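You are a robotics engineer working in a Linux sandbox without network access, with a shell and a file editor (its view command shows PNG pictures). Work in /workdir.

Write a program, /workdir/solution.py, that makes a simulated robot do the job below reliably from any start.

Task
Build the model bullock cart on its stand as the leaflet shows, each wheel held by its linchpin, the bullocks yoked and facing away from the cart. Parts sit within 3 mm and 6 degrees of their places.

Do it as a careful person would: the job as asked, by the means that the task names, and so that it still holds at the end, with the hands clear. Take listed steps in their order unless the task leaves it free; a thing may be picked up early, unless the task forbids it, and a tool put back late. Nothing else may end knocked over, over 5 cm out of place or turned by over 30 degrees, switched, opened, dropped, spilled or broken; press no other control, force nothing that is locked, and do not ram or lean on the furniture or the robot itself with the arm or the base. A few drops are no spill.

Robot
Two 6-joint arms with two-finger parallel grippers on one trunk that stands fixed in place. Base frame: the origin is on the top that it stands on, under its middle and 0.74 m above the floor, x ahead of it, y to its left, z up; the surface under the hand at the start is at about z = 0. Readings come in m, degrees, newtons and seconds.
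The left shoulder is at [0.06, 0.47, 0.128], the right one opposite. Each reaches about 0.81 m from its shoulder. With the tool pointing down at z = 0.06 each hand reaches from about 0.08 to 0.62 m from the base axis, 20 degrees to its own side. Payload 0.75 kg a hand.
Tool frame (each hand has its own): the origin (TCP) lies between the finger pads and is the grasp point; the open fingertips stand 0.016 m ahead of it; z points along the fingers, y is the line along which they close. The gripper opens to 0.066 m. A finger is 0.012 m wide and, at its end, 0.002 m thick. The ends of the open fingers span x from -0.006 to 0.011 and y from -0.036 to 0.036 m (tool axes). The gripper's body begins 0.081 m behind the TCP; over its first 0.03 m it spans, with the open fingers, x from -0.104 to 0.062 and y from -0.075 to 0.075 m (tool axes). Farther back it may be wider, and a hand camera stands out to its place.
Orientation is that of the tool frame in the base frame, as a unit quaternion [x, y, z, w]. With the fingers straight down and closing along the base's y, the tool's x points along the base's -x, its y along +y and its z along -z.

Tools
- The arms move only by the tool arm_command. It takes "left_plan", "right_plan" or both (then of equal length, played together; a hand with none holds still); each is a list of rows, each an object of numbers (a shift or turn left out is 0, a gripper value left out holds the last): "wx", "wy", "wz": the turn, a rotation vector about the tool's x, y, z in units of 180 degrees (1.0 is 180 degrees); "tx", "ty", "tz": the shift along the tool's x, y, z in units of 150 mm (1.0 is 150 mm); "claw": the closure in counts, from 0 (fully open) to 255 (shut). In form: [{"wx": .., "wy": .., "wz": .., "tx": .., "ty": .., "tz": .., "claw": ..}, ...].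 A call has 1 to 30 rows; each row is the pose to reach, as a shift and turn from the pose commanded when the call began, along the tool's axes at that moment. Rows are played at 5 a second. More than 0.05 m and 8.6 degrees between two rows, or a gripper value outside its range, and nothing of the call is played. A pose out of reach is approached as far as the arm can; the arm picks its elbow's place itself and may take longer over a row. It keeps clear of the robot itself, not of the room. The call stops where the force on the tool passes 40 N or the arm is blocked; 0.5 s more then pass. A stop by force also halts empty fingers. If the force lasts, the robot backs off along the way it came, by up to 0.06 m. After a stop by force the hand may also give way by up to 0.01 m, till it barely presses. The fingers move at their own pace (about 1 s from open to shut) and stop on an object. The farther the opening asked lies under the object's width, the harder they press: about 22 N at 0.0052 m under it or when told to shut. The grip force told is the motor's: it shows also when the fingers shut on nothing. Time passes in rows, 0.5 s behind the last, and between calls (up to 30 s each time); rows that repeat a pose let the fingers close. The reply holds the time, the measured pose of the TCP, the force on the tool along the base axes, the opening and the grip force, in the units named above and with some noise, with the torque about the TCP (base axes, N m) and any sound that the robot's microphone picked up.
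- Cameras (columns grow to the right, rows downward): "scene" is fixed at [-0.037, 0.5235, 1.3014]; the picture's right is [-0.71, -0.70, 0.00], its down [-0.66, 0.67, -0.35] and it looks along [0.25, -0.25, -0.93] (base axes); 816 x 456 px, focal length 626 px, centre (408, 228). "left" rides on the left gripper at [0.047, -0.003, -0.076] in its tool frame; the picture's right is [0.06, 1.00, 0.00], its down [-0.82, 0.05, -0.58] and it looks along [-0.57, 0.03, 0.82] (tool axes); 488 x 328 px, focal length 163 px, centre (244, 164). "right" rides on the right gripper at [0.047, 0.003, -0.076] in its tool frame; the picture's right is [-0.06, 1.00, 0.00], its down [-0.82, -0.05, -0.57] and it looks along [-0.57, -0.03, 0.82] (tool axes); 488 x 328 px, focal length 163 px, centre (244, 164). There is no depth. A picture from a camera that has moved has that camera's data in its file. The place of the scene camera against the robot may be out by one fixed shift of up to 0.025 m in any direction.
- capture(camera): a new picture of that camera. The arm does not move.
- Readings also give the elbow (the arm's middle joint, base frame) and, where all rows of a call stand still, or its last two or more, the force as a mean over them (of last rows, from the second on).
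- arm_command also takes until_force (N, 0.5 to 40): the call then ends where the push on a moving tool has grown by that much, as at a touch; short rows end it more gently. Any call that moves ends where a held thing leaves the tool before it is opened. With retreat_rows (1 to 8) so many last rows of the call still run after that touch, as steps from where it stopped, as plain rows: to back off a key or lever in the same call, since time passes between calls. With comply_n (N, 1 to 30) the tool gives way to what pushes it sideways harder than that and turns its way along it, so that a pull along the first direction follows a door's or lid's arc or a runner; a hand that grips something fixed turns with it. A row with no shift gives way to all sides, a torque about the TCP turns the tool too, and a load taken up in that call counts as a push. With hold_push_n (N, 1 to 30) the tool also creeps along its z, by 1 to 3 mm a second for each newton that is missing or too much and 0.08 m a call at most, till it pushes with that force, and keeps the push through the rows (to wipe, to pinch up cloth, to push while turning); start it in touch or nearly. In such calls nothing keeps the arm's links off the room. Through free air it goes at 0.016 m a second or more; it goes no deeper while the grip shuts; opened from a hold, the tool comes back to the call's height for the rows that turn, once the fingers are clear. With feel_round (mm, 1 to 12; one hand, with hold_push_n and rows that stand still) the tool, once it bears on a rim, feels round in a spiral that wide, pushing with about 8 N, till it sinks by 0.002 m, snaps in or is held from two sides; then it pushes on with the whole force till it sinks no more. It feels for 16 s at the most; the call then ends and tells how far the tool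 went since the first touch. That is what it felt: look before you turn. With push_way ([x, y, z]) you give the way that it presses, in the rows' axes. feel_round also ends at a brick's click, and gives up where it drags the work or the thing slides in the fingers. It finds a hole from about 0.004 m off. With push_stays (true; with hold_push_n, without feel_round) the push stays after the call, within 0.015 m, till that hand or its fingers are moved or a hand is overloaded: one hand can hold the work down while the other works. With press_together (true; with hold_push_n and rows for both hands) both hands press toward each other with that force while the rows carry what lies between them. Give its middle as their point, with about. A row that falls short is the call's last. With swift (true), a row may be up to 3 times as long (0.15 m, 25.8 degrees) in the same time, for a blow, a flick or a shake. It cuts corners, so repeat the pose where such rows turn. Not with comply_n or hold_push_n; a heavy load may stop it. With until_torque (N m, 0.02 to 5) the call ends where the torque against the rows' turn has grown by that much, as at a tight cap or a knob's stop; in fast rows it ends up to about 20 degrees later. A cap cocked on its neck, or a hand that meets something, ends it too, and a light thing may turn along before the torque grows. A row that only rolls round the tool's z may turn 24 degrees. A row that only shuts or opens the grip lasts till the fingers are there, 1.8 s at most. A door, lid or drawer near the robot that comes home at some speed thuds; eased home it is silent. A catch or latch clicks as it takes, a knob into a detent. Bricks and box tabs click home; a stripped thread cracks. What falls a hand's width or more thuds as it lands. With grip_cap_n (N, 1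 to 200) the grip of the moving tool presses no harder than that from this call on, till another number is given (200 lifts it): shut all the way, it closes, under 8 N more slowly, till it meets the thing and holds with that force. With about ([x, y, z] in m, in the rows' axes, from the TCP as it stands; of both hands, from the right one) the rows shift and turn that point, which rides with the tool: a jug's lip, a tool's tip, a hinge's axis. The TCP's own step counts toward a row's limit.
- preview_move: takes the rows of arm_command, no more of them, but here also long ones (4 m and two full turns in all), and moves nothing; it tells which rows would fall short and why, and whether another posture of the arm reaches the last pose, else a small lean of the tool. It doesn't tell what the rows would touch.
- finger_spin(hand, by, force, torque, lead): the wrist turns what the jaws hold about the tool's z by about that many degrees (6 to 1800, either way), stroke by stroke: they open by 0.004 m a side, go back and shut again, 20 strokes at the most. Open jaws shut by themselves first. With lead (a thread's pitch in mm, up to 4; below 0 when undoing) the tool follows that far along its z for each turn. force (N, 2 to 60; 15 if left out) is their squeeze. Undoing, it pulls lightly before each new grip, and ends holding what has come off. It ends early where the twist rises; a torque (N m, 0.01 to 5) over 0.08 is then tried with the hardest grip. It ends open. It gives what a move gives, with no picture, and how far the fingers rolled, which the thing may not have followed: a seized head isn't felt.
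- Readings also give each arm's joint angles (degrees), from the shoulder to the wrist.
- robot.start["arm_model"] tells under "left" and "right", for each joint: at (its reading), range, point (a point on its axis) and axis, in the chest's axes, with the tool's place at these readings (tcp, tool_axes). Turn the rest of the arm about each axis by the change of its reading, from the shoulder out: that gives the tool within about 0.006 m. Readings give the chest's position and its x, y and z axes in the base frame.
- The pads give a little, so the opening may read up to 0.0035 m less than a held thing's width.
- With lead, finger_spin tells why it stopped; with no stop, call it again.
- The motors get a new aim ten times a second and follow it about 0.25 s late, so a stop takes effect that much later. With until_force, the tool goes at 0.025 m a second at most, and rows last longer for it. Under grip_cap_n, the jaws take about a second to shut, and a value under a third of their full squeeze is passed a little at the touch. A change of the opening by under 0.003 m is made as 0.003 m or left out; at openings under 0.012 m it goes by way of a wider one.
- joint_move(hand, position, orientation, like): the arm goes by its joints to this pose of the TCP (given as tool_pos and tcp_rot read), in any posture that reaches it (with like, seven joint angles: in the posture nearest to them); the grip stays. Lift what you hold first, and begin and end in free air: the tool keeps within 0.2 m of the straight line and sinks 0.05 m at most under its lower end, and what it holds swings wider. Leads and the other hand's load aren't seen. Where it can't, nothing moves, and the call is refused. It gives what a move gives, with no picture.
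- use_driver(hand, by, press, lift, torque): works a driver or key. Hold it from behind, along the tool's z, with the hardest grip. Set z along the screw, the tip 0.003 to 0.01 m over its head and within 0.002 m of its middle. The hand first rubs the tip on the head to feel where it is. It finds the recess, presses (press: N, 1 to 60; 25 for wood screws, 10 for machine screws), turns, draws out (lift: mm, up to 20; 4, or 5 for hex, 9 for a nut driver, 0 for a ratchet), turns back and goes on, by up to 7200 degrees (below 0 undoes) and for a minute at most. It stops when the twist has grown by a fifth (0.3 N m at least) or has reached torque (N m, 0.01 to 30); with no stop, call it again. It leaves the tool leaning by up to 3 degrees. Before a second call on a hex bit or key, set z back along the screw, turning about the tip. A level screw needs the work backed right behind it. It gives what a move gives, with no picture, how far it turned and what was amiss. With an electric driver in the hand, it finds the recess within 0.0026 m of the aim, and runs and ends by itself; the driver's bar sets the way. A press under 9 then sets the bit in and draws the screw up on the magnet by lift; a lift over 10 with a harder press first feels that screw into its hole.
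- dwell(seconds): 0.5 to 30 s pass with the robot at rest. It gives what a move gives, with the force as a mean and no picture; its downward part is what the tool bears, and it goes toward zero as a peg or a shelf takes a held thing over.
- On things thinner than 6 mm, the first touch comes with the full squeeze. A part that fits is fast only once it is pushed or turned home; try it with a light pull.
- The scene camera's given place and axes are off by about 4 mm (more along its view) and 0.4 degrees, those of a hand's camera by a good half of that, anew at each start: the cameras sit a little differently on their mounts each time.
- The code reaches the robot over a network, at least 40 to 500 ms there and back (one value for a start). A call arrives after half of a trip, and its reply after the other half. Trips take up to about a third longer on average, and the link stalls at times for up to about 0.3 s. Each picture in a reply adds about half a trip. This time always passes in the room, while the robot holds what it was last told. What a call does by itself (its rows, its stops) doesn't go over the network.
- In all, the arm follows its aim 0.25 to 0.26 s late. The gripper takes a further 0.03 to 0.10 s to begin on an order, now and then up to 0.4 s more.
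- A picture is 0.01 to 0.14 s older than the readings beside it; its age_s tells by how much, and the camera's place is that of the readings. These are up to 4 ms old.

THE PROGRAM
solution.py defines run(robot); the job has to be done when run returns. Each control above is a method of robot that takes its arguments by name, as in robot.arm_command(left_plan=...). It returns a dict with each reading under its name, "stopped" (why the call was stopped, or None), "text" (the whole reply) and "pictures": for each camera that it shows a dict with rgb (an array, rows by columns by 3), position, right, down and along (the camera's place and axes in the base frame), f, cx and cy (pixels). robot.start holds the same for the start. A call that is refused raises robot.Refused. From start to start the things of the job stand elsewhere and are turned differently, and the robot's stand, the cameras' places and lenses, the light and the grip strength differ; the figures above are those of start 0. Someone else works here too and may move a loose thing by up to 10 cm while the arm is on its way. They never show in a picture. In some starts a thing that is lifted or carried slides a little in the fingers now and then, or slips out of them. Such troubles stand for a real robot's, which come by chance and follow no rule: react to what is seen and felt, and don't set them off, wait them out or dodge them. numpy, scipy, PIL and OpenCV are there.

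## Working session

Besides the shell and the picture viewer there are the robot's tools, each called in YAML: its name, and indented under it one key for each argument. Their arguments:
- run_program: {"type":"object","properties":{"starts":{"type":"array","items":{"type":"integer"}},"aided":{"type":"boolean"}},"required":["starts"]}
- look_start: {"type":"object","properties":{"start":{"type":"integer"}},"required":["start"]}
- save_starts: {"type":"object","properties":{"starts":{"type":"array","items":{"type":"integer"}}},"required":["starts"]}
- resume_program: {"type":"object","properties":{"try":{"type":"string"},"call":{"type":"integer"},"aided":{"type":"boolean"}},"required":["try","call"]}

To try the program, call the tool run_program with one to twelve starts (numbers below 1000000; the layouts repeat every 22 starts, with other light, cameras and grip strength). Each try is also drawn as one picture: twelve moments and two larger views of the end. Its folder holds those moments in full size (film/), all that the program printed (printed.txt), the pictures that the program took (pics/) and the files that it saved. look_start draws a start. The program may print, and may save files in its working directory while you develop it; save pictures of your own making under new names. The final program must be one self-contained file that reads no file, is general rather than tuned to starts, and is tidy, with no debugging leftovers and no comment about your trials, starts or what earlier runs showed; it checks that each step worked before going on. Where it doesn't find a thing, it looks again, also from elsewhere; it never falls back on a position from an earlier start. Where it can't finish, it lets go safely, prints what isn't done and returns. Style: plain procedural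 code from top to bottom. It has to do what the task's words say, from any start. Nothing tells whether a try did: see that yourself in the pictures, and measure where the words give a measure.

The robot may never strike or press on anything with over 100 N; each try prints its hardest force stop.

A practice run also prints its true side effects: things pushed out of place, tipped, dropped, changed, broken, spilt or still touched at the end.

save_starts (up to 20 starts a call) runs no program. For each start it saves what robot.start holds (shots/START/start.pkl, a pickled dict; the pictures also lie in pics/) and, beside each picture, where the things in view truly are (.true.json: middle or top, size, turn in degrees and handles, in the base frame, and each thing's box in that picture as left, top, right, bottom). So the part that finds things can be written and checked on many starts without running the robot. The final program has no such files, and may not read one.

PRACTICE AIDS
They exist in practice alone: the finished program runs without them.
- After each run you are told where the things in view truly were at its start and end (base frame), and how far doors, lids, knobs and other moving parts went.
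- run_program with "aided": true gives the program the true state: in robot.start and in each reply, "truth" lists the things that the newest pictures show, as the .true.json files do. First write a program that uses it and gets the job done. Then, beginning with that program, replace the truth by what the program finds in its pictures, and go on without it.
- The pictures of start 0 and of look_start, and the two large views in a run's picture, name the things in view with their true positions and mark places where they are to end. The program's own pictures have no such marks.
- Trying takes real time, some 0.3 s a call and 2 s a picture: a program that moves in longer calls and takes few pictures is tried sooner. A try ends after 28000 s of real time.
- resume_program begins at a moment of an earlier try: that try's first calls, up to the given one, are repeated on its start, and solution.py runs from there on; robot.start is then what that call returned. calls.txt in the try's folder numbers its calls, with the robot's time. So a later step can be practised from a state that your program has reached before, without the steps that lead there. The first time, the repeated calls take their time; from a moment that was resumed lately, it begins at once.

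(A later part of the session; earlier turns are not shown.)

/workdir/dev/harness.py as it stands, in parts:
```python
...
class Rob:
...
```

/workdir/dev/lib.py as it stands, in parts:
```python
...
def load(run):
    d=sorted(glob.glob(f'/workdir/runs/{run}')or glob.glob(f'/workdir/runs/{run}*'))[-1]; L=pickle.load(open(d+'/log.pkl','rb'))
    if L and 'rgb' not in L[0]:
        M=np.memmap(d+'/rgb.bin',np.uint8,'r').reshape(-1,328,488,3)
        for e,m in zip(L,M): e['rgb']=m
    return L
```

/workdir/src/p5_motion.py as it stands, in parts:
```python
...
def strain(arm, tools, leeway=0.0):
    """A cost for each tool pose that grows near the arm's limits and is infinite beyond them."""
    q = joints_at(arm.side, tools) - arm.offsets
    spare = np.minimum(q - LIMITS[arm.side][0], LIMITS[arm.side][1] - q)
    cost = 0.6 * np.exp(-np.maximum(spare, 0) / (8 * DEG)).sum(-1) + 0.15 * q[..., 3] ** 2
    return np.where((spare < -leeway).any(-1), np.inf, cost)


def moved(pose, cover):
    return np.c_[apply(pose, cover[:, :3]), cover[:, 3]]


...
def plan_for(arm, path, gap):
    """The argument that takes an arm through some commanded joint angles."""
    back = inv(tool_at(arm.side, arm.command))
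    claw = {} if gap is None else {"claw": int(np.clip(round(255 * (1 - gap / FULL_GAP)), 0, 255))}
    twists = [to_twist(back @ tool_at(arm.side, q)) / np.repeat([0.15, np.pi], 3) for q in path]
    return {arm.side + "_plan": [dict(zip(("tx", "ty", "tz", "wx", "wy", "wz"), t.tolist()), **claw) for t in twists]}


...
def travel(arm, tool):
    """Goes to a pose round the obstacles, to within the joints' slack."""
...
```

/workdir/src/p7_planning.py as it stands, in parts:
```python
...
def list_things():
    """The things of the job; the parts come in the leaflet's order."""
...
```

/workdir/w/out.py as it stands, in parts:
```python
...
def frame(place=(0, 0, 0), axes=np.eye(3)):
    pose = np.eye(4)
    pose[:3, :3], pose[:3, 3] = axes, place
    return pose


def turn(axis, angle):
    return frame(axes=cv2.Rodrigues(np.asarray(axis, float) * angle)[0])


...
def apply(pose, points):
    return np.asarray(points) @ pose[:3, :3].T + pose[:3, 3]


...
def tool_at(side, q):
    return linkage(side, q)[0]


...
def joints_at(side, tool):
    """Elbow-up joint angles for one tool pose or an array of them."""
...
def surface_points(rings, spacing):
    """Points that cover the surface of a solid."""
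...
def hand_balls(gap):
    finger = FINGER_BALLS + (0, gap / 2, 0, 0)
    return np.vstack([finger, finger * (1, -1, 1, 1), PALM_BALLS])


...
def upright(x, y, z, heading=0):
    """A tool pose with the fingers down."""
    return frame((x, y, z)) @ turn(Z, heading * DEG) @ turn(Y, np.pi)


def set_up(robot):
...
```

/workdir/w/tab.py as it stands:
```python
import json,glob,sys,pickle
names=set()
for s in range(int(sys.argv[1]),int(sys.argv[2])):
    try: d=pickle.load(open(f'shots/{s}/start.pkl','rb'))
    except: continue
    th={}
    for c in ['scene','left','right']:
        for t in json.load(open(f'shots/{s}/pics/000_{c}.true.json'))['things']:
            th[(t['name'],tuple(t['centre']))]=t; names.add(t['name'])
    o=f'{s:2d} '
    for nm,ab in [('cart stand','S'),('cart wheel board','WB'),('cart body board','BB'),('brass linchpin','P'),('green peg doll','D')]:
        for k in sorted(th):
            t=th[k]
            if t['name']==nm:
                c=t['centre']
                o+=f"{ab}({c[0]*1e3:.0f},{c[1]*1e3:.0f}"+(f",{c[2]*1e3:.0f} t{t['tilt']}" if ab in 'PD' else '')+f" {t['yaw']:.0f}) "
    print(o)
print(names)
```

```bash
cd /workdir; cat src/p8_actions.py src/p8x_pins.py src/p9_job.py
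```

```text
# ---------------------------------------------------------------- taking, passing and seating a part

FINGERTIPS = np.array([TIP]) * MM


def watch(arm, size, watcher=None):
    """Measures how the part lies in the hand, with the hand's own camera and perhaps the other's."""
    part = arm.held
    if arm.gap < 0.8 * MM:
        lose(arm)
        raise Loss("the %s has slipped out of the fingers" % part.name)
    disturb(part, size)
    before = part.pose  # dev
    seen = watcher and look(watcher, part)
    seen = look(arm, part, 0 if seen else 0.65) or seen
    slid = to_twist(frame(-TIP * MM) @ part.pose @ inv(before) @ frame(TIP * MM)) * U6  # dev
    if norm(slid[:3]) > 2 or norm(slid[3:]) > 5: note("SLID", part.name, slid, -place_of(arm)[2, :3])  # dev
    return seen


def confirm(body):
    """Makes sure of where a thing is, and looks for it if it is not where it was."""
    if not (body.known and (inspect(body) or inspect(body))):
        say("looking for", body.name)
        find(body, [])
        inspect(body)


def close_on(arm, part, grip, way):
    """Brings the open hand in along a way to a grip on the part, and shuts it."""
    def tool(out):
        return frame(way * out) @ place_of(part) @ grip.tool

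    set_gap(arm, opening(grip))
    travel(arm, tool(1.3))
    if look(arm, part) is False:
        raise Setback("the %s is not where it was" % part.name)
    try:
        settle(arm, line_between(arm, tool(1.3), tool(0.8)), FINGERTIPS, 0.6, 1.5 * MM, 3)
        if look(arm, part) is False:
            raise Setback("the %s is not where it was" % part.name)
        for _ in range(3):
            line = line_between(arm, tool(0.9), tool(0))
            if off_line(arm, line, FINGERTIPS, 0.8) < 1.1 * MM:
                break
            settle(arm, line, FINGERTIPS, 0.8, 0.7 * MM, 5)
            look(arm, part)
        note("at grip", to_twist(inv(tool(0)) @ place_of(arm)) * U6)
        set_gap(arm, 0)
        note("gap", arm.gap / MM, grip.width / MM)
        spare = 0.3 * MM if part.parent in world.arms else 3 * MM
        if not max(grip.width - 5 * MM, 1 * MM) < arm.gap < grip.width + spare:
            set_gap(arm, opening(grip))
            raise Setback("the fingers missed the " + part.name)
    except Setback:
        shift(arm, way)
        disturb(part, 1)
        raise
    attach(part, arm)
    arm.held = part


def let_go(arm, way):
    """Opens the fingers a little and draws them off along a way; upward, at first by the shoulder alone."""
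    set_gap(arm, arm.gap + LET_GO + 1 * MM)
    arm.held = None
    if unit(way)[2] > 0.99:
        follow(arm, arm.joints - np.outer((0, 5, 10, 14), dip(arm, place_of(arm))))
    return shift(arm, way)


def set_down(arm):
    """Lays what a hand holds on a free place, to be found again later."""
    park(arm.other)
    for tool in resting_places(arm, arm.held):
        if travel_to_any(arm, [frame(25 * MM * Z) @ tool]):
            follow(arm, line_between(arm, place_of(arm), tool))
            lose(arm)
            let_go(arm, 30 * MM * Z)
            return
    raise Setback("no place to lay down the " + arm.held.name)


def pick(part):
    way = Z * 28 * MM
    arm, grip = plan_pick(part, way)
    park(arm.other)
    close_on(arm, part, grip, way)
    if is_on_axle(part):
        part.goal = nearest_seat(part)
        push_home(arm, part, line_between(arm, place_of(arm), tool_for(part, -1 * MM), 2.5 * MM), None)
        release(arm, part, None)
    else:
        shift(arm, way)
        watch(arm, 1.2)
        note("lifted", to_twist(inv(grip.tool) @ inv(part.pose)) * U6, arm.gap / MM)


def hand_over(giver, part, grip):
    taker, places = giver.other, meeting_places(giver, part, grip)
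    if not len(places):
        raise Setback("no place to pass the " + part.name)
    park(taker)
    travel(giver, places[0] @ inv(part.pose))
    watch(giver, 0.5)
    inspect(part)
    back = -(places[0] @ grip.tool)[:3, 2] * 25 * MM
    close_on(taker, part, grip, back)
    if not let_go(giver, -place_of(giver)[:3, 2] * 35 * MM):
        set_gap(giver, 0)
        attach(part, giver)
        giver.held = part
        let_go(taker, back)
        raise Setback("the hands caught on each other")
    watch(taker, 1.2, giver)
    note("passed", to_twist(inv(grip.tool) @ inv(part.pose)) * U6, taker.gap / MM)


def tool_for(part, out):
    """The pose of the hand that holds a part when that is so far out of its seat."""
    return place_of(part.base) @ frame(part.way * out) @ part.goal @ inv(part.pose)


def show(arm, part):
    """Holds a part out in the open, where the other hand's camera measures how it lies in the fingers."""
    seated = tool_for(part, 0)
    about = frame(-apply(seated @ part.pose, part.form.middle))
    tools = frame((0.3, 0.17 * SHOULDER[arm.side][1], 0.18)) @ np.array(ROUND) @ about @ seated
    costs = strain(arm, tools) + 0.4 * abs(joints_at(arm.side, tools) - joints_at(arm.side, seated)).max(1)
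    park(arm.other)
    travel_to_any(arm, tools[cheapest(costs, 4)])
    watch(arm, 0.5)
    seen = 0
    for attempt in range(5):
        if inspect(part):
            seen += 1
        elif not seen:
            watch(arm, attempt)
        note("shown", seen, vagueness(part, arm, part.feet) / MM)
        if seen and vagueness(part, arm, part.feet) < part.tolerance * (0.7 + 0.3 * seen):
            break
    park(arm.other)
    if not seen:
        raise Setback("the %s cannot be made out in the hand" % part.name)


def way_in(arm, part, spare):
    """Lines of readings: one that ends just before the seat, and one on from there a little way into it."""
    if part.way[2] == 0:
        before = tool_for(part, part.depth + (3 + spare) * MM)
        return (line_between(arm, tool_for(part, part.depth + STAND_OFF), before, 3 * MM),
                line_between(arm, before, tool_for(part, part.depth - 13 * MM), 2.5 * MM))
    # Going down by the shoulder alone leaves the other joints where they have settled.
    tool = tool_for(part, part.depth - 0.7 * MM)
    rim, down = readings_for(arm, tool), dip(arm, tool)
    heights = np.r_[part.kind.hover, np.arange(part.kind.hover - 5, -1, -3.3) + 5][:-1]
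    return rim - np.outer(np.r_[heights, 5] + spare, down), rim + np.outer((-4, -2, 0, 1.5, 3), down)


def aim(arm, part, watcher):
    """Brings a part to rest just before its seat. Gives the line on which it is to go in."""
    for attempt in range(10):
        watch(arm, 0.05, watcher)
        before, inside = way_in(arm, part, 0 if attempt else 4)
        feet, doubt = apply(part.pose, part.feet), vagueness(part, arm, part.feet)
        note("aim", off_line(arm, before, feet, 0.1) / MM, "doubt", doubt / MM, vagueness(part, part.base, part.feet) / MM, np.array(misfit(part)) * U6[1:4])
        if max(world.stand.misses, part.base.misses) > 1:
            raise Setback("the %s is not where it was" % part.base.name)
        if part.misses > 2 + part.tries or doubt > (0.8 + 0.2 * part.tries) * MM + 1.5 * part.tolerance:
            raise Setback("the %s has shifted in the fingers" % part.name)
        tolerance = part.tolerance * min(1 + 0.2 * attempt, 2)
        if attempt == 9 or attempt and off_line(arm, before, feet, 0.1) < 1.15 * tolerance:
            return inside
        settle(arm, before, feet, 0.1, tolerance * (1 if attempt else 3))


def jog(part):
    """Allows for a touch having moved the stand and the part's base."""
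    disturb(world.stand, 0.4)
    if part.base is world.bed:
        disturb(world.bed, 0.4)


def push_home(arm, part, line, watcher):
    """Moves a part along a line, and on into its seat for as long as it follows. Gives how far out it stays."""
    before = min(misfit(part)[0], part.depth)
    for overshoot in (0, 1, 2, 2):
        follow(arm, line)
        jog(part)
        watch(arm, 0.4, watcher)
        out = misfit(part)[0]
        note("entered", np.array(misfit(part)) * U6[1:4], "hand", to_twist(inv(tool_for(part, 0)) @ place_of(arm)) * U6)
        if out < 1.5 * MM or out > before - 1.3 * MM and (part.way[2] or out > part.depth / 2):
            break
        before, end = out, 0.5 * MM if part.way[2] else -overshoot * MM
        line = line_between(arm, place_of(arm), tool_for(part, end), 2.5 * MM)
    return out


def check(part, seen=False):
    """Looks at a part until it is clear whether it sits in its place."""
    for _ in range(4):
        if seen and is_seated(part) and vagueness(part, part.base, [part.form.middle]) < 0.6 * MM:
            break
        seen = inspect(part) or seen
        note("inspected", seen, np.array(misfit(part)) * U6[1:4], vagueness(part, part.base, [part.form.middle]) / MM)
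    part.done = bool(seen) and part.misses < 2 and is_seated(part)
    part.askew = part.done and part.form is PIN and not straighten(part)


def rest_on_base(part):
    """Lets a part ride with its base, allowing for it to sink the rest of the way."""
    sink = np.r_[part.way * misfit(part)[0], 0, 0, 0]
    attach(part, part.base)
    if part.form is PIN:
        put_in_hole(part)
    disturb(part, 0.6)
    loosen(part, own_doubt(part, np.outer(sink, sink), place_of(part.base)))


def release(arm, part, watcher):
    rest_on_base(part)
    let_go(arm, Z * 20 * MM)
    jog(part)
    seen = any([look(camera, part) for camera in (arm, watcher) if camera])
    note("released", seen, np.array(misfit(part)) * U6[1:4], vagueness(part, part.base, [part.form.middle]) / MM)
    check(part, seen)
    if not part.done:
        attach(part, None)
        raise Setback("the %s is not in its place" % part.name)


def seat(arm, part, goal):
    part.goal = goal
    show(arm, part)
    travel(arm, tool_for(part, part.depth + STAND_OFF))
    watch(arm, 0.1)
    arm.bound_for = [tool_for(part, part.depth * k) for k in (0, 0.5, 1)]
    views = good_views(arm.other, part, (0.12, 0.2), arm.bound_for[-1] @ inv(place_of(arm)))
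    watcher = arm.other if travel_to_any(arm.other, views) else None
    arm.bound_for = []
    checkpoint("standoff")
    for attempt in range(3):
        # After a miss the aim is scattered a little, in case it has a steady error.
        scatter = 0.15 * MM * min(attempt + part.tries, 4)
        part.goal = frame(np.cross(part.way, world.chance.normal(size=3)) * scatter) @ goal
        out = push_home(arm, part, aim(arm, part, watcher), watcher)
        if out < 0.53 * part.depth:
            return release(arm, part, watcher)
        say("miss", part.name, out / MM)
        shift(arm, place_of(part.base)[:3, :3] @ part.way * (part.depth + 10 * MM - out))
        jog(part)
        disturb(part, 0.2)
    raise Setback("the %s does not go in" % part.name)


# ---------------------------------------------------------------- setting a linchpin upright
# A linchpin has play in its hole and topples across the axle. Once its head has been eased
# a little past the middle, friction holds it there.

HEAD = 28 * MM * Z
MOST_LEAN, PAST_MIDDLE = 1.8 * MM, 1.1 * MM
ROUND_HEAD, CLEAR_OF_HEAD = 12.6 * MM, 26 * MM


def put_in_hole(pin):
    put(pin, pin.seat, spread(0.25, 0.6), world.stand)
    disturb(pin, 1)


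def lean_of(arm, pin):
    """How far the head of a seated linchpin stands off its hole, toward the front of the cart."""
    for _ in range(3):
        put_in_hole(pin)
        if look(arm, pin, 0):
            note("lean", (apply(pin.pose, HEAD) - apply(pin.seat, HEAD)) / MM, vagueness(pin, world.stand, [HEAD]) / MM, true_tilt(pin))
            return apply(pin.pose, HEAD)[0] - pin.seat[0, 3]
    raise Setback("the %s cannot be made out in its hole" % pin.name)


def plan_nudge(pin):
    """An arm and a pose in the cart's frame with the fingers before and behind the head, the camera outward."""
    tools = np.array([grip.tool for grip in grips(apply(pin.seat, HEAD) / MM, X, -Z, 0, range(-50, 51, 10), 0)])
    inward, scene = tools[:, 1, 0] * pin.seat[1, 3] < 0, obstacles(pin)
    costs = [reach_costs(arm, scene, place_of(world.stand) @ tools, CLEAR_OF_HEAD, 25 * MM * Z) for arm in world.arms]
    costs = vary(np.array(costs) + 1.5 * inward, pin)
    a, t = np.unravel_index(costs.argmin(), costs.shape)
    note("nudge", a, costs[a][t], tools[t][:3, 2], inward[t])
    if np.isinf(costs.min()):
        raise Setback("no way to reach the " + pin.name)
    return world.arms[a], tools[t]


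def nudge(arm, pin, tool, side):
    """Shuts the fingers slowly, and not quite, round a place just past the middle from the side the head leans to."""
    for _ in range(6):
        beside = place_of(world.stand) @ frame(-side * PAST_MIDDLE * X) @ tool
        settle(arm, line_between(arm, frame(15 * MM * Z) @ beside, beside), FINGERTIPS, 1, 0.5 * MM, 1)
        placed_picture(arm, pin)
        off = apply(relative(world.stand, arm)[0], FINGERTIPS)[0] - apply(pin.seat, HEAD)
        if abs(off[0] + side * PAST_MIDDLE) < 0.45 * MM and norm(off) < 3 * MM:
            set_gap(arm, ROUND_HEAD, 10, grip_cap_n=2)
            note("caged", off / MM, arm.gap / MM)
            set_gap(arm, CLEAR_OF_HEAD, grip_cap_n=200)
            return


def straighten(pin):
    """Tells whether a seated linchpin stands upright, after nudging it if need be."""
    for _ in range(3):
        with suppress(Setback):
            arm, tool = plan_nudge(pin)
            above = frame(22 * MM * Z) @ place_of(world.stand) @ tool
            park(arm.other)
            set_gap(arm, CLEAR_OF_HEAD)
            travel(arm, above)
            try:
                for _ in range(6):
                    lean = lean_of(arm, pin)
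                    if abs(lean) < MOST_LEAN:
                        return True
                    nudge(arm, pin, tool, np.sign(lean))
            finally:
                follow(arm, line_between(arm, place_of(arm), above))
        say("pin leans")
        pin.tries += 1
    return False


# ---------------------------------------------------------------- the job


def advance(part):
    """Does the next thing that a part needs."""
    for arm in world.arms:
        if arm.held and arm.held is not part:
            set_down(arm)
    for mark in world.landmarks:
        if mark.misses > 1 and (mark is world.stand or part.parent not in world.arms):
            confirm(mark)
    if part.base is world.bed and world.bed.misses > 1:
        check(world.bed)
    elif part.parent in world.arms:
        goal, grip = plan_held(part.parent, part)
        if grip:
            hand_over(part.parent, part, grip)
        else:
            seat(part.parent, part, goal)
    else:
        confirm(part)
        if is_seated(part):
            rest_on_base(part)
            check(part)
        if not part.done:
            pick(part)


def build():
    """Works through the parts in their order. After every third setback a part is laid down and taken anew."""
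    for _ in range(250):
        part = next((part for part in world.parts if not part.done), None)
        if not part:
            return
        try:
            advance(part)
        except (Setback, Loss) as setback:
            say(setback)
            part.tries += 1
            if part.tries > 15:
                raise Defeat(setback) from None
            if part.tries % 3 == 0 and part.parent in world.arms:
                with suppress(Setback, Loss):
                    set_down(part.parent)
        checkpoint(part.name + " done" * part.done)
    raise Defeat("the work makes no headway")


def review():
    """Looks the whole cart over once more."""
    for part in world.parts:
        disturb(part, 0.5)
        with suppress(Setback):
            check(part)
    note("review", [part.name for part in world.parts if not part.done])


def run(robot):
    set_up(robot)
    list_things()
    try:
        survey()
        checkpoint("survey")
        for _ in range(3):
            build()
            review()
            if all(part.done for part in world.parts):
                break
    except Trouble as trouble:
        print("Stopped:", trouble)
    for arm in world.arms * 3:
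        with suppress(Trouble):
            if arm.held:
                set_down(arm)
            park(arm)
    left = [part.name for part in world.parts if part.askew or not part.done]
    print("Not in place: " + ", ".join(left) if left else "The cart is built.")
```

```bash
cd /workdir; cp -r src w/src_c6; cat dev/harness.py; cat w/x.py; cat w/rp.py; cat dev/stuck.py; nproc; free -g
```

```text
"""development only: logging, truth"""
from lib import *
import lib,os
LOG=[]; T0=time.time(); NPIC=[0]; TRUTH={}
np.set_printoptions(precision=2,suppress=True,linewidth=200)
OUT=open('notes.txt','w') if os.getcwd().startswith('/workdir/runs') else sys.stdout
def note(*a):
    OUT.write(f'[{Rob.calls}] '+' '.join(f'{x:.2f}' if isinstance(x,float) else str(x) for x in a)+'\n'); OUT.flush()
def say(*a): note(*a); print(f'[{Rob.calls}]',*[f'{x:.2f}' if isinstance(x,float) else x for x in a])
class Rob:
    calls=0
    def __init__(s,robot): s.r=robot; s.start=robot.start; s.Refused=robot.Refused; s.keep(robot.start)
    def keep(s,r):
        if r.get('truth'):
            s.truth=r['truth']
            for t in r['truth']: TRUTH.setdefault(t['name'],[]).append(t)
    def __getattr__(s,n):
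        if n.startswith('__'): raise AttributeError(n)
        def f(**kw):
            r=getattr(s.r,n)(**kw); Rob.calls+=1; s.keep(r)
            if n!='capture': s.last=r
            if r.get('stopped') or 'out of reach' in r.get('text',''): note('!!',n,r.get('stopped'),' '.join(l for l in r['text'].split('\n') if not l.startswith(('left_','right_','chest')))[:400])
            return r
        return f
def state():
    return dict(span=world.span,uneven=None,doubt=world.doubt.copy(),bodies={b.name:dict(pose=b.pose.copy(),parent=b.parent and b.parent.name,known=b.known,**({k:np.copy(getattr(b,k)) for k in('joints','offsets','lag','command','gap')} if b.side else {}),
        held=b.held.name if b.side and b.held else None,extra={k:v for k,v in vars(b).items() if k in('done','tries','misses','goal')}) for b in world.bodies})
def restore(S):
    world.doubt=S['doubt'].copy(); world.span=S.get('span',(-1,1)); world.uneven=S.get('uneven') or cKDTree([(9,9)]); N={b.name:b for b in world.bodies}
    for n,d in S['bodies'].items():
        b=N[{'left board':'first board','right board':'second board'}.get(n,n)]; b.pose=d['pose'].copy(); b.parent=N.get(d['parent']); b.known=d['known']; vars(b).update(d.get('extra',{}))
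        if b.side:
            for k in('joints','offsets','lag','command'): setattr(b,k,d[k].copy())
            b.gap=float(d['gap']); b.form=hand_shape(b.gap); b.held=N.get(d['held'])
def checkpoint(tag=''):
    pickle.dump(dict(state(),uneven=getattr(world,'uneven',None)),open(f'cp{Rob.calls}.pkl','wb')); note('CHECKPOINT',Rob.calls,tag,'real %.0f'%(time.time()-T0))
_take=lib.take_picture
def take_picture(arm):
    p=_take(arm); p.n=len(LOG)
    with open('rgb.bin','ab') as f: f.write(p.rgb.astype(np.uint8).tobytes())
    LOG.append(dict(call=Rob.calls,side=arm.side,f=p.f,centre=p.centre,state=state(),fits=[],truth=getattr(world.robot,'truth',None)))
    return p
def log_try(b,g,ev): pass
lib.log_try=log_try
def log_fit(p,body,fit,good,extra=0):
    if fit: fit.extra=extra
    if not hasattr(p,'n'): return
    if fit:
        LOG[p.n]['fits'].append(Record(name=body.name,uv=fit.edges.uv.astype(np.float32),good=fit.edges.good,ok=good,text=f'{body.name} n{fit.count} s{fit.support:.2f} m{fit.merit:.2f} e{fit.evidence:.1f} x{getattr(fit,"surprise",0):.0f}'+(' WIDE' if np.any(getattr(fit,'extra',0)) else ''),pose=fit.pose))
        if (body not in world.landmarks and not getattr(body,'done',0) and not body.side) or (not good and fit.count>60) or (good and np.any(fit.extra)): note(f' pic{p.n}',p.arm.side[0],LOG[p.n]['fits'][-1].text,'' if good else 'REJECT')
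    elif body not in world.landmarks and not getattr(body,'done',0) and not body.side: note(f' pic{p.n}',p.arm.side[0],body.name,'not in view')
def save():
    import resource; note('END real %.0f cpu %.0f rss %d MB'%(time.time()-T0,time.process_time(),resource.getrusage(0).ru_maxrss/1e3)); pickle.dump(LOG,open('log.pkl','wb'))
lib.note=note; lib.log_fit=log_fit; lib.take_picture=take_picture
def Rz(d): return turn(Z,d*DEG)
def truth_pose(t):
    n=t['name']; c=np.array(t['centre']); y=t.get('yaw',0); up=t.get('tilt',0)<45; f=t.get('foot_top_z',[0])[0]
    at=lambda R,mid:frame(c-R[:3,:3]@np.array(mid)*MM)@R
    if n=='cart stand': return frame(c*[1,1,0])@Rz(y-90)
    if 'board' in n: return frame(c*[1,1,0])@Rz(y+90)
    if n=='cart leaflet': return frame((c[0]-.0965,c[1],0))@Rz(y+90)
    if n=='cart wheel': return at(Rz(y)@turn(X,np.pi/2) if not up else Rz(y),(0,0,0))
    if n=='brass linchpin': return at(Rz(y) if up else Rz(y)@turn(X,np.pi/2),(0,0,18.5))
    if 'doll' in n: return at(Rz(y),(0,0,20.7))
    if 'bullock' in n: return at(Rz(y-90),(10,0,42.7))
    if n=='cart bed': return at(Rz(y-90),(-9.5,0,13))
    if 'rail' in n: return at(Rz(y+90),(0,0,21.5))
    if 'yoke' in n: return at(Rz(y+90),(0,0,5))
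lib.say=say; lib.checkpoint=checkpoint
NAMES={'cart stand':['stand'],'cart wheel board':['first board'],'cart body board':['second board'],'cart leaflet':['leaflet'],'cart wheel':['left wheel','right wheel'],'brass linchpin':['left linchpin','right linchpin'],'white toy bullock':['white bullock'],'black toy bullock':['black bullock'],'cart bed':['bed'],'cart side rail':['left rail','right rail'],'green peg doll':['doll'],'cart yoke':['yoke']}
def init_truth():
    B={b.name:b for b in world.things}
    for n,T in TRUTH.items():
        for t in sorted(T,key=lambda t:t['centre'][1]):
            free=[B[k] for k in NAMES.get(n,[]) if not B[k].known]
            if free and not any(B[k].known and norm(middle_of(B[k])-t['centre'])<.015 for k in NAMES[n]):
                b=free[0]; put(b,truth_pose(t),spread((2,2,.3),(.05,.05,1)) if b in world.landmarks else spread(1.5,1.5))
def calib():
    init_truth()
    for a,pts in zip(world.arms,([(.33,.2,.02),(.35,.42,.02),(.22,.55,.02),(.2,.36,.02),(.35,.1,.02)],[(.35,-.04,.02),(.35,.12,.02),(.3,-.1,.02)])):
        see(take_picture(a),a,0); park(a.other)
        for p in pts:
            V,c=views_of(a,np.array(p),(.22,.3),10,45); travel(a,V[min(5,len(V)-1)]); look(a); init_truth()
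        set_gap(a,.02); see(take_picture(a),a,0); set_gap(a,.066)
        note(a.side,a.offsets/DEG,to_twist(inv(MOUNTS[a.side])@a.camera.pose)*U6)
    say('unknown',[b.name for b in world.things if not b.known])
def start_no(): return int(os.getcwd().split('start')[-1])
def survey_truth():
    init_truth()
    for a in world.arms: see(take_picture(a),a,0)
    for a,pts in zip(world.arms,([(.38,.2),(.4,.42),(.22,.55),(.22,.35),(.22,.12)],[(.4,-.02),(.36,-.17),(.22,-.08),(.3,.12)])):
        park(a.other)
        for p in pts:
            V,c=views_of(a,np.r_[p,.02],(.26,.31),0,35); travel_to_any(a,V[:5]); look(a); init_truth()
        set_gap(a,.02); see(take_picture(a),a,0); set_gap(a,.066)
    say('unknown',[b.name for b in world.things if not b.known])
def resume(robot,run,call):
    """continue lib.run from a checkpoint of an earlier try"""
    def set_up_(r):
        keep=lib.renew_command; lib.renew_command=lambda a:None
        _set_up(Record(start=pickle.load(open('/workdir/shots/0/start.pkl','rb')))); lib.renew_command=keep; world.robot=r
    def survey_():
        restore(pickle.load(open(f'/workdir/runs/{run}/cp{call}.pkl','rb'))); Rob.calls=call
    lib.set_up=set_up_; lib.survey=survey_; lib.run(Rob(robot))
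_set_up=lib.set_up

def true_tilt(b):
    T=[t for t in getattr(world.robot,'truth',[]) if b.name in NAMES.get(t['name'],[])]
    if not T: return 'TRUE ?'
    t=min(T,key=lambda t:norm(t['centre']-middle_of(b))); return f"TRUE {t.get('tilt')} {t['centre']}"
lib.true_tilt=true_tilt
def reboot(robot,run,call):
    """state of a checkpoint, without running the job"""
    keep=lib.renew_command; lib.renew_command=lambda a:None
    _set_up(Record(start=pickle.load(open('/workdir/shots/0/start.pkl','rb')))); lib.renew_command=keep; world.robot=Rob(robot); list_things()
    restore(pickle.load(open(f'/workdir/runs/{run}/cp{call}.pkl','rb'))); Rob.calls=call
    return {b.name:b for b in world.bodies}
def quick(robot,sides=('left',)):
    """calibrate from the truth with a few pictures"""
    set_up(Rob(robot)); list_things(); init_truth(); world.floor=.09
    for a,pts in zip(world.arms,([(.38,.2),(.38,.42),(.25,.55),(.25,.35)],[(.4,-.02),(.36,-.17),(.22,-.08),(.3,.12)])):
        if a.side not in sides: continue
        for gap in (.02,.066): set_gap(a,gap); see(take_picture(a),a,0)
        park(a.other)
        for p in pts:
            V,c=views_of(a,np.r_[p,.02],(.24,.29),0,35); travel_to_any(a,V[:5]); placed_picture(a,None if 0 else a.camera); init_truth()
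    world.floor=0
    return {b.name:b for b in world.bodies}
def tr(*names):
    return ' | '.join(f"{t['name'][-8:]} {np.round(np.array(t['centre'])*1e3)} t{t.get('tilt')} y{t.get('yaw')}" for t in world.robot.truth if any(n in t['name'] for n in names))
import sys; sys.path.insert(0,'/workdir/w')
from rp import *
for run,c,nm in(('035_start5',466,'right linchpin'),('035_start5',204,'left linchpin'),('035_start11',264,'right linchpin'),('035_start3',513,'bed')):
    B=boot(); restore(pickle.load(open(f'/workdir/runs/{run}/cp{c}.pkl','rb')))
    p=B[nm]; arm=B['left']; P=place_of(p); bd=min(world.landmarks[1:],key=lambda b:norm(middle_of(b)-middle_of(p)))
    print(run,'mid',middle_of(p)/MM,'axes',P[:3,2],P[:3,0],'in board',apply(relative(bd,p)[0],[(0,0,0),(0,0,.029)])/MM)
    scene=obstacles(); way=28*MM*Z
    for a in world.arms:
      o=[]
      for g,grip in enumerate(p.kind.grips):
        T=P@p.twins@grip.tool; s=strain(a,T); cl=clearances(scene,T,hand_balls(opening(grip))).min(-1); cl[np.isinf(s)]=-1
        r=pick_options(a,p,grip,12,scene,way)
        if cl.max()>-.004: o.append(f'{g}:{cl.max()/MM:.1f}/{len(r)}')
      print(a.side,' '.join(o))
import sys; sys.path.insert(0,'/workdir/dev')
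from harness import *
import harness
def boot():
    lib.renew_command=lambda a:None
    set_up(Record(start=pickle.load(open('/workdir/shots/0/start.pkl','rb')))); list_things()
    return {b.name:b for b in world.bodies}
def pic_at(L,i,B,state=True):
    e=L[i]
    if state: restore(e['state'])
    p=as_picture(B[e['side']],dict(rgb=e['rgb'],f=e['f'],cx=e['centre'][0]+.5,cy=e['centre'][1]+.5)); p.n=len(LOG); LOG.append(dict(fits=[])); return p
if __name__=='__main__':
    B=boot(); L=load(sys.argv[1]); b=B[sys.argv[3]]; ims=[]
    for i in map(int,sys.argv[2].split(',')):
        p=pic_at(L,i,B); p0=b.pose.copy(); t=time.time(); ok=see(p,b); C=frame((TIP-5*Z)*MM)
        print(i,ok,to_twist(inv(C)@b.pose@inv(p0)@C)*U6,'%.1fs'%(time.time()-t)); ims.append(zoom(p,LOG[-1]['fits'][-1:],330,pad=22))
    tile(ims,5)
from harness import *
S=Record()
def sunk():
    T=[t for t in world.robot.truth if 'linchpin' in t['name']]
    return min(T,key=lambda t:norm(np.array(t['centre'])-S.at),default=None)
def rep(tag):
    a=world.arms[0]; take_picture(a); r=world.robot.last; t=sunk(); b=[t for t in world.robot.truth if 'wheel board' in t['name']]
    f=lambda t:f"{np.round(np.array(t['centre'])*1e3).astype(int)} t{t['tilt']} y{t['yaw']:.0f}"
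    if t and norm(np.array(t['centre'])-S.at)<.045: S.at=np.array(t['centre'])
    else: t=None
    note(tag,'tip',apply(place_of(a),FINGERTIPS)[0].round(4)*1e3,'gap %.1f'%(a.gap/MM),'F',r['left_force'],'pin',f(t) if t else None,'board',f(b[0]) if b else None)
    return t
def begin(robot):
    B=quick(robot)
    pins=[p for p in world.parts if p.form is PIN and p.known and place_of(p)[2,2]>.9]
    S.pin=max(pins,key=lambda p:middle_of(p)[1]); S.at=middle_of(S.pin); inspect(S.pin); checkpoint('begun'); return S.pin
def refresh():
    """put the pin and the board where they truly are, then look"""
    a=world.arms[0]; pin=S.pin
    if a.held: a.held=None
    rep('refresh'); t=sunk(); put(pin,frame(np.array(t['centre'])-.0185*Z),spread(1.5,.5))
    for t in world.robot.truth:
        if 'wheel board' in t['name']: put(world.landmarks[1],truth_pose(t),spread((1.5,1.5,.3),(.05,.05,.7)))
        if t['name'] in('cart wheel','white toy bullock'):
            b=min(world.parts,key=lambda b:norm(middle_of(b)-t['centre']))
            if b.known: put(b,truth_pose(t),spread(1.5,1.5))
    inspect(pin)
def hover(point,closing,toward,lean,depth,width=11.5,spare=10):
    a=world.arms[0]; pin=S.pin; base=frame(place_of(pin)[:3,3])
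    G=grips(point,closing,toward,width,[lean],depth,0,spare)
    g=min(G,key=lambda g:strain(a,base@g.tool)); return grip_like(g,inv(place_of(pin))@base@g.tool)
def go(tools,**kw):
    a=world.arms[0]; path=[command_for(a,readings_for(a,t)) for t in tools]; return play(a,path+path[-1:],**kw)
def about(c,axis,deg): return frame(c)@turn(axis,deg*DEG)@frame(-c)
def leave():
    a=world.arms[0]; set_gap(a,.03); a.held=None; attach(S.pin,None); shift(a,Z*.04)
2
               total        used        free      shared  buff/cache   available
Mem:               3           0           3           0           0           3
Swap:              0           0           0
```

```bash
cd /workdir; python3 - <<'E'
import pickle,collections
for f in('runs/011_start0/probe.pkl','runs/012_start0/probe.pkl','w/base.pkl'):
    try:
        d=pickle.load(open(f,'rb')); print(f,type(d),len(d)); 
        x=d[:3] if isinstance(d,list) else list(d.items())[:3] if isinstance(d,dict) else d
        print(str(x)[:1200])
    except Exception as e: print(f,e)
E
head -c 1500 runs/020_start4/notes.txt; grep -n '!!' runs/035_start5/notes.txt | cut -c1-420 | head -8;  grep -n '!!' runs/035_start11/notes.txt | cut -c1-420 | head -5
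```

```text
runs/011_start0/probe.pkl <class 'tuple'> 2
([(array([ 1.26468811,  0.5866309 , -0.3733906 , -0.98954368,  1.53930856,
        1.82190975]), 'every row is in reach'), (array([ 0.67047752, -0.26926393,  0.55020815,  0.96037049,  0.46177456,
        2.27015375]), 'every row is in reach'), (array([ 1.12659561,  0.0078368 , -0.07938815, -0.79974088,  1.38173192,
       -0.89916723]), 'every row is in reach'), (array([ 1.11233121,  0.16316409,  0.51997819, -0.32731604,  0.97829569,
       -0.36959902]), 'every row is in reach'), (array([ 1.49872214,  0.69908705, -0.87400608,  0.00741665,  0.67490714,
        0.35967167]), "right hand would fall short: row 1 (row 1: the arm would meet the robot's body; short by 0.193 m and 33.0 degrees; no clear posture reaches the last pose from here)"), (array([ 1.46170686,  1.02337801, -0.96393522, -0.62608588,  1.01605842,
        0.54232766]), "right hand would fall short: row 1 (row 1: the arm would meet the robot's body; short by 0.143 m and 25.0 degrees; no clear posture reaches the last pose from here; it does with the tool turned by [22.0, 5.0, 20.0] degrees about the base axes)"), (array([ 1.34664455,  0.5185207 , -0.46613887, -0.13756148,  1.54709214,
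        0.07611868]), "right hand 
runs/012_start0/probe.pkl <class 'tuple'> 2
([(array([-1.18624497, -0.44843114,  1.43635868,  1.08289175,  0.70564121,
       -2.73615091]), "left hand would fall short: row 1 (row 1: the arm would meet the robot's body; short by 0.059 m and 18.0 degrees; no clear posture reaches the last pose from here)"), (array([ 1.32901641, -0.3576005 ,  1.26992821, -0.80338984,  0.95998697,
        2.33064988]), "left hand would fall short: row 1 (row 1: the arm would meet the robot's body; short by 0.043 m and 12.0 degrees; no clear posture reaches the last pose from here)"), (array([-1.36163903,  0.04830558,  0.8226644 ,  0.42136082,  1.28622798,
        0.69397655]), "left hand would fall short: row 1 (row 1: the arm would meet the robot's body; short by 0.005 m and 3.0 degrees; no clear posture reaches the last pose from here; it does with the tool turned by [9.0, 8.0, 9.0] degrees about the base axes)"), (array([-0.92513496, -0.43884281,  1.36257153,  0.7136723 ,  0.8647082 ,
        1.82758745]), "left hand would fall short: row 1 (row 1: the arm would meet the robot's body; short by 0.076 m and 83.0 degrees; no clear posture reaches the last pose from here; it does with the tool turned by [2.0, 27.0, 12.0] degrees about the base 
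w/base.pkl <class 'tuple'> 3
(array([[[ 0.14796701, -0.05285469,  0.01202822],
        [ 0.14890348, -0.0533726 ,  0.00988639],
        [ 0.14681214, -0.05101114,  0.01131716],
        ...,
        [ 0.04232735, -0.10283226,  0.06841489],
        [ 0.05329736, -0.10168896,  0.05356222],
        [ 0.06426736, -0.10054565,  0.03870955]],

       [[ 0.15373573,  0.09615735,  0.03704231],
        [ 0.15428615,  0.09569029,  0.03475943],
        [ 0.15467255,  0.09824536,  0.03706585],
        ...,
        [ 0.04211919,  0.14078576,  0.08589929],
        [ 0.05227113,  0.1363981 ,  0.07106903],
        [ 0.06242307,  0.13201045,  0.05623877]],

       [[ 0.12068362, -0.16401434,  0.03279253],
        [ 0.12160317, -0.16217167,  0.0315712 ],
        [ 0.12245139, -0.16542014,  0.03242281],
        ...,
        [ 0.12402542, -0.18614933,  0.16060422],
        [ 0.12925044, -0.17578937,  0.14619518],
        [ 0.13447546, -0.16542941,  0.13178614]],

       ...,

       [[ 0.06501965,  0.11629842,  0.00708996],
        [ 0.06416441,  0.11497006,  0.00529088],
        [ 0.06517828,  0.11823044,  0.00587336],
        ...,
        [-0.00047536,  0.1760456 ,  0.10184031],
        [-0.00075831,  0.16620551,  0.0861769 ],
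 
103:[190] !! arm_command None t: 301.1 left hand out of reach, approached as far as the arm can: row 6 (row 6: the arm would meet the robot's body; short by 0.001 m and 3.0 degrees) left joints allow a turn about the tool's z of: [90.0, 0.0]
122:[231] !! arm_command None t: 332.6 left hand out of reach, approached as far as the arm can: row 5 (row 5: the arm would meet the robot's body; short by 0.003 m and 1.0 degrees) left joints allow a turn about the tool's z of: [0.0, -10.0]
136:[273] !! arm_command None t: 359.1 left hand out of reach, approached as far as the arm can: row 4 (row 4: the arm would meet the robot's body; short by 0.005 m and 4.0 degrees) left joints allow a turn about the tool's z of: [0.0, -30.0]
155:[341] !! arm_command None t: 396.7 left hand out of reach, approached as far as the arm can: row 5 (row 5: the arm would meet the robot's body; short by 0.003 m and 1.0 degrees) left joints allow a turn about the tool's z of: [0.0, -10.0]
```

```bash
cd /workdir; export OMP_NUM_THREADS=1; python3 w/x.py; python3 w/tab.py 0 22 | cut -c1-260
```

```text
035_start5 mid [259.84 534.51   5.  ] axes [-0.98  0.2  -0.  ] [-0.2  -0.98 -0.  ] in board [[ -79.06  133.48    5.85]
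 [-107.59  138.64    5.7 ]]
left 8:-3.8/0 10:-3.1/0 11:-3.0/0 12:-2.7/0 13:-2.7/0 14:-3.5/0 15:-3.5/0 16:-2.7/0 17:-2.7/0 18:-2.5/0 19:-2.5/0 20:-3.9/0 21:-3.3/0 24:-3.2/0 25:-3.0/0 26:-1.0/1 27:-1.5/0
right 
035_start5 mid [184.71 414.74   4.66] axes [ 0.65  0.76 -0.01] [-0.76  0.65  0.03] in board [[-182.7     1.31    5.46]
 [-164.37   23.79    5.18]]
left 8:-2.3/0 9:-3.1/0 10:-0.3/0 11:-0.5/0 12:-0.9/2 13:1.3/4 14:-2.2/0 15:-2.2/0 16:-0.6/0 17:-0.5/0 18:-0.7/0 19:-0.7/1 20:-2.0/0 21:-2.0/0 22:1.4/0 24:1.3/2 26:1.2/0
right 
035_start11 mid [199.88 427.2    6.35] axes [-0.65  0.76 -0.01] [-0.76 -0.65  0.  ] in board [[-141.95  -36.5     6.56]
 [-160.94  -14.58    6.37]]
left 8:-3.9/0 10:-0.7/0 11:-2.6/0 12:2.8/8 13:-0.3/8 14:0.0/5 15:1.0/4 16:-2.9/0 18:-1.0/0 19:-1.3/0 20:-1.3/0 21:-1.3/0
right 
035_start3 mid [234.69  94.5   13.7 ] axes [-0.01  0.03 -1.  ] [-0.84 -0.54 -0.01] in board [[-75.71 157.87  27.63]
 [-75.85 158.63  -1.36]]
left 
right 
 0 S(328,199 -86) WB(345,450 -90) BB(347,-40 -91) P(191,578,6 t90 168) P(265,470,23 t0 -90) 
 1 S(306,190 -95) WB(345,450 -90) BB(329,-57 -94) P(194,403,6 t90 -180) P(215,528,23 t1 -164) D(219,594,21 t0 -124) 
 2 S(316,207 -85) BB(340,-72 -89) P(195,461,6 t90 5) P(209,560,20 t90 -42) D(233,616,21 t0 3) 
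 3 S(325,208 -83) WB(345,450 -90) BB(304,-68 -89) D(398,641,21 t0 108) 
 4 S(344,190 -95) BB(338,-63 -88) P(191,495,6 t90 173) P(292,599,6 t90 34) D(194,544,21 t0 98) 
 5 S(335,168 -88) WB(345,400 -90) BB(287,-108 -79) P(174,415,6 t90 142) P(247,537,6 t90 -101) D(390,543,21 t0 131) 
 6 S(322,146 -90) BB(324,-115 -88) P(195,435,6 t90 -10) P(215,569,6 t90 -89) D(266,593,21 t0 29) 
 7 S(315,193 -89) WB(345,450 -90) BB(336,-62 -86) P(190,601,6 t90 -143) P(265,470,23 t0 -90) D(295,631,21 t0 -43) 
 8 S(313,203 -95) WB(339,447 -89) BB(326,-52 -84) P(258,465,23 t0 -89) P(310,524,20 t2 -15) D(382,611,21 t0 -102) 
 9 S(313,190 -94) BB(306,-61 -93) P(185,470,6 t90 -142) D(265,400,25 t0 -90) 
10 S(305,194 84) WB(345,450 -90) BB(352,-67 -90) P(173,568,6 t90 2) P(192,439,6 t90 0) D(265,400,25 t0 -90) 
11 S(327,206 -84) BB(342,-74 -87) P(191,428,6 t90 -141) P(194,584,6 t90 -178) D(265,400,25 t0 -90) 
12 S(324,93 -84) BB(297,-162 -89) P(144,342,6 t90 -82) P(187,400,6 t90 -125) D(272,542,21 t0 153) 
13 S(306,157 -94) WB(345,400 -90) BB(346,-102 -90) P(186,348,6 t90 -1) P(194,487,6 t90 -171) D(299,586,21 t0 -120) 
14 S(327,197 -91) WB(334,445 -89) BB(332,-43 -88) P(217,465,20 t0 97) P(236,608,6 t90 -137) D(254,395,25 t0 -89) 
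15 S(355,108 -92) BB(307,-165 -90) P(184,348,6 t90 -37) P(271,428,23 t0 -90) D(369,519,21 t0 110) 
16 S(316,101 -94) WB(345,350 -90) BB(343,-160 -94) P(176,335,6 t90 -57) P(265,430,23 t0 -90) D(265,300,25 t0 -90) 
17 S(333,206 -90) WB(309,444 -94) BB(332,-35 -93) P(206,532,20 t0 -178) P(245,397,20 t90 134) D(363,650,21 t0 -80) 
18 S(342,200 -80) WB(345,450 -90) BB(326,-70 -93) P(204,505,20 t90 90) P(219,604,6 t90 -91) D(265,400,25 t0 -90) 
19 S(335,202 -85) BB(319,-65 -82) P(186,409,6 t90 177) P(235,595,6 t90 81) D(194,527,21 t0 45) 
20 S(319,184 -90) BB(310,-76 -90) P(183,457,6 t90 -155) P(191,606,6 t90 -143) D(265,400,25 t0 -90) 
21 S(306,183 -90) BB(309,-74 -92) P(193,476,6 t90 -12) P(221,520,20 t0 51) D(251,627,21 t0 -111) 
{'yellow lead', 'cart wheel board', 'cart yoke', 'white toy bullock', 'cart body board', 'green cloth', 'cart leaflet', 'black toy bullock', 'cart bed', 'yellow plug', 'cart side rail', 'cart stand', 'brass linchpin', 'green peg doll', 'cart wheel'}
```

```bash
cd /workdir
cat > solution.py <<'E'
import sys; sys.path.insert(0,'/workdir/dev')
from harness import *
def run(robot):
    set_up(Rob(robot)); list_things(); a=world.arms[0]; ch=np.random.default_rng(5); out=[]
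    travel(a,upright(.3,.47,.15))
    while len(out)<1800 and time.time()-T0<900:
        az=ch.uniform(-60,70)*DEG; r=ch.uniform(.105,.165); z=ch.choice([.003,.003,.01,.02,.035,.05]); gap=ch.choice([.012,.02,.02,.045])
        lean=ch.uniform(0,45)*DEG; ld=ch.uniform(0,2*np.pi)
        T=turn((np.cos(ld),np.sin(ld),0),lean)@upright(0,0,0,ch.uniform(0,360))
        T=frame((.06+r*np.cos(az),.47+r*np.sin(az),z))@T@frame(-TIP*MM)
        if np.isinf(strain(a,T)): continue
        P=moved(T,hand_balls(gap)); d=(cKDTree(moved(frame((.06,.47,0)),BASE_BALLS)[:,:3]).query(P[:,:3])[0]-P[:,3]).min()
        if d<.002 or d>.05: continue
        T1=frame((.04*np.cos(az),.04*np.sin(az),.03))@T
        q,q1=joints_at('left',T),joints_at('left',T1)
        mid=(q1+a.command)/2
        try: t=robot.preview_move(**plan_for(a,[mid,q1,q],gap))['text']
        except robot.Refused as e: t='REF '+str(e)
        out.append((q,gap,d,t))
    pickle.dump(out,open('probe.pkl','wb')); print(len(out),sum('every row' in o[3] for o in out))
E
```

```text
(no output)
```

run_program:
  starts: [0]
  aided: true

```text
start 0: the program ran to its end; ended at 473 s after 1803 calls; force stops 0; side effects: none; picture: runs/036_start0/film.png
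truly, at the start (base frame, m): cart stand middle [0.328, 0.199, 0.04], turned -86.0 degrees; cart wheel middle [0.405, 0.525, 0.044], turned 0.0 degrees; brass linchpin middle [0.191, 0.578, 0.006], turned 168.0 degrees; cart side rail middle [0.416, -0.087, 0.026], turned -91.0 degrees; cart wheel middle [0.405, 0.45, 0.044], turned 0.0 degrees; brass linchpin middle [0.265, 0.47, 0.023], turned -90.0 degrees; cart side rail middle [0.415, -0.142, 0.026], turned -91.0 degrees; white toy bullock middle [0.394, 0.37, 0.047], turned -90.0 degrees; black toy bullock middle [0.417, -0.027, 0.047], turned -91.0 degrees; cart bed middle [0.354, 0.04, 0.035], turned -91.0 degrees; cart yoke middle [0.266, -0.088, 0.027], turned -91.0 degrees; cart body board middle [0.347, -0.04, 0.011], turned -91.0 degrees; cart leaflet middle [0.607, 0.179, 0.133], turned -91.0 degrees; green cloth middle [0.388, -0.278, 0.024], its own corners [[0.387, -0.268, 0.001], [0.304, -0.326, 0.002], [0.439, -0.246, 0.033], [0.515, -0.295, 0.001]], 17% lying open; cart wheel board middle [0.345, 0.45, 0.007], turned -90.0 degrees; yellow plug middle [0.259, -0.392, 0.02], turned -90.0 degrees
truly, at the end (base frame, m): cart stand middle [0.328, 0.199, 0.04], turned -86.0 degrees; cart wheel middle [0.405, 0.525, 0.044], turned 0.0 degrees; brass linchpin middle [0.191, 0.578, 0.006], turned 168.0 degrees; cart side rail middle [0.416, -0.087, 0.026], turned -91.0 degrees; cart wheel middle [0.405, 0.45, 0.044], turned 0.0 degrees; cart side rail middle [0.415, -0.142, 0.026], turned -91.0 degrees; white toy bullock middle [0.394, 0.37, 0.047], turned -90.0 degrees; black toy bullock middle [0.417, -0.027, 0.047], turned -91.0 degrees; cart bed middle [0.354, 0.04, 0.035], turned -91.0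 degrees; cart yoke middle [0.266, -0.088, 0.027], turned -91.0 degrees; green peg doll middle [0.183, 0.403, 0.021], turned -133.0 degrees; cart wheel board middle [0.345, 0.45, 0.007], turned -90.0 degrees; cart body board middle [0.347, -0.04, 0.011], turned -91.0 degrees; green cloth middle [0.388, -0.278, 0.024], its own corners [[0.387, -0.268, 0.001], [0.304, -0.326, 0.002], [0.439, -0.246, 0.033], [0.515, -0.295, 0.001]], 17% lying open; white plug middle [0.259, 0.704, 0.02], turned -90.0 degrees; white lead middle [0.381, 0.725, 0.016]
1800 518
```

```bash
cd /workdir; export OMP_NUM_THREADS=1; cat > w/ko.py <<'E'
import sys; sys.path.insert(0,'/workdir/dev')
from harness import *
import collections,re
D=pickle.load(open('runs/036_start0/probe.pkl','rb'))
print(collections.Counter(re.sub(r'[-\d.]+','#',o[3])[:170] for o in D).most_common(12))
ok=np.array(['every row' in o[3] for o in D]); d=np.array([o[2] for o in D])/MM
for lo in range(2,50,4):
    i=(d>=lo)&(d<lo+4); print(lo,i.sum(),round(ok[i].mean(),2))
E
python3 w/ko.py
```

```text
[("left hand would fall short: row # (row #: the arm would meet the robot's body; short by # m and # degrees; no clear posture reaches the last pose from here)", 606), ('every row is in reach', 518), ("left hand would fall short: row # (row #: the arm would meet the robot's body; short by # m and # degrees; no clear posture reaches the last pose from here; it does with ", 453), ("left hand would fall short: row #, # (row #: the arm would meet the robot's body; short by # m and # degrees; no clear posture reaches the last pose from here)", 69), ("left hand would fall short: row #, # (row #: the arm would meet the robot's body; short by # m and # degrees; no clear posture reaches the last pose from here; it does wi", 66), ('left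 hand would fall short: row #, # (row #: joint # at its end (# is at the shoulder); short by # m and # degrees; another posture of the arm reaches the last pose)', 46), ('left hand would fall short: row #, # (row #: joint # at its end (# is at the shoulder); short by # m and # degrees; no clear posture reaches the last pose from here)', 21), ('left hand would fall short: row #, # (row #: joint # at its end (# is at the shoulder); short by # m and # degrees; no clear posture reaches the last pose from here; it d', 19), ("left hand would fall short: row #, # (row #: the arm would meet the robot's body; short by # m and # degrees; another posture of the arm reaches the last pose)", 2)]
2 257 0.05
6 228 0.1
10 189 0.1
14 175 0.13
18 163 0.26
22 157 0.22
26 136 0.42
30 121 0.5
34 128 0.59
38 104 0.62
42 89 0.79
46 53 0.77
```

```bash
cd /workdir; export OMP_NUM_THREADS=1; cat > w/ko.py <<'E'
import sys; sys.path.insert(0,'/workdir/dev')
from harness import *
import re
from scipy.optimize import minimize
D=[o for o in pickle.load(open('runs/036_start0/probe.pkl','rb')) if 'joint' not in o[3]]
ok=np.array(['every row' in o[3] for o in D])
def corners(gap):
    f=[np.vstack([r.reshape(-1,3) for r in G]) for G in([FINGER_END],FINGER_ROOT)]
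    g=[]
    for G in ([FINGER_END],FINGER_ROOT):
        p=np.vstack([surface_points(r,9) for r in G])*MM+(0,gap/2,0); g.append(np.vstack([p,p*(1,-1,1)]))
    return g+[surface_points(r,14)*MM for r in PALM+[CAMERA_BOX]]
C={g:corners(g) for g in(.012,.02,.045)}
G=[np.array([apply(tool_at('left',o[0]),C[o[1]][k])-(.06,.47,0) for o in D])/MM for k in range(6)]
print([g.shape for g in G])
pickle.dump((G,ok),open('w/ko.pkl','wb'))
import matplotlib
E
python3 w/ko.py 2>&1 | tail -3; cat > w/ko2.py <<'E'
import pickle,numpy as np,cv2
G,ok=pickle.load(open('w/ko.pkl','rb'))
ims=[]
for g in G:
    im=np.full((260*2,220*2,3),255,np.uint8)
    p=g[ok].reshape(-1,3); r=np.hypot(p[:,0],p[:,1]); z=p[:,2]
    i=(r<219)&(z<259)&(z>0)
    im[(519-z[i]*2).astype(int),(r[i]*2).astype(int)]=0
    for k in range(0,220,20): cv2.line(im,(2*k,0),(2*k,519),(255,180,180) if k%100 else (0,0,255))
    for k in range(0,260,20): cv2.line(im,(0,519-2*k),(440,519-2*k),(255,180,180) if k%100 else (0,0,255))
    ims.append(im)
cv2.imwrite('w/a.png',np.vstack([np.hstack(ims[:3]),np.hstack(ims[3:])]))
E
python3 w/ko2.py
```

```text
  File "/workdir/w/ko.py", line 17, in <module>
    import matplotlib
ModuleNotFoundError: No module named 'matplotlib'
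```

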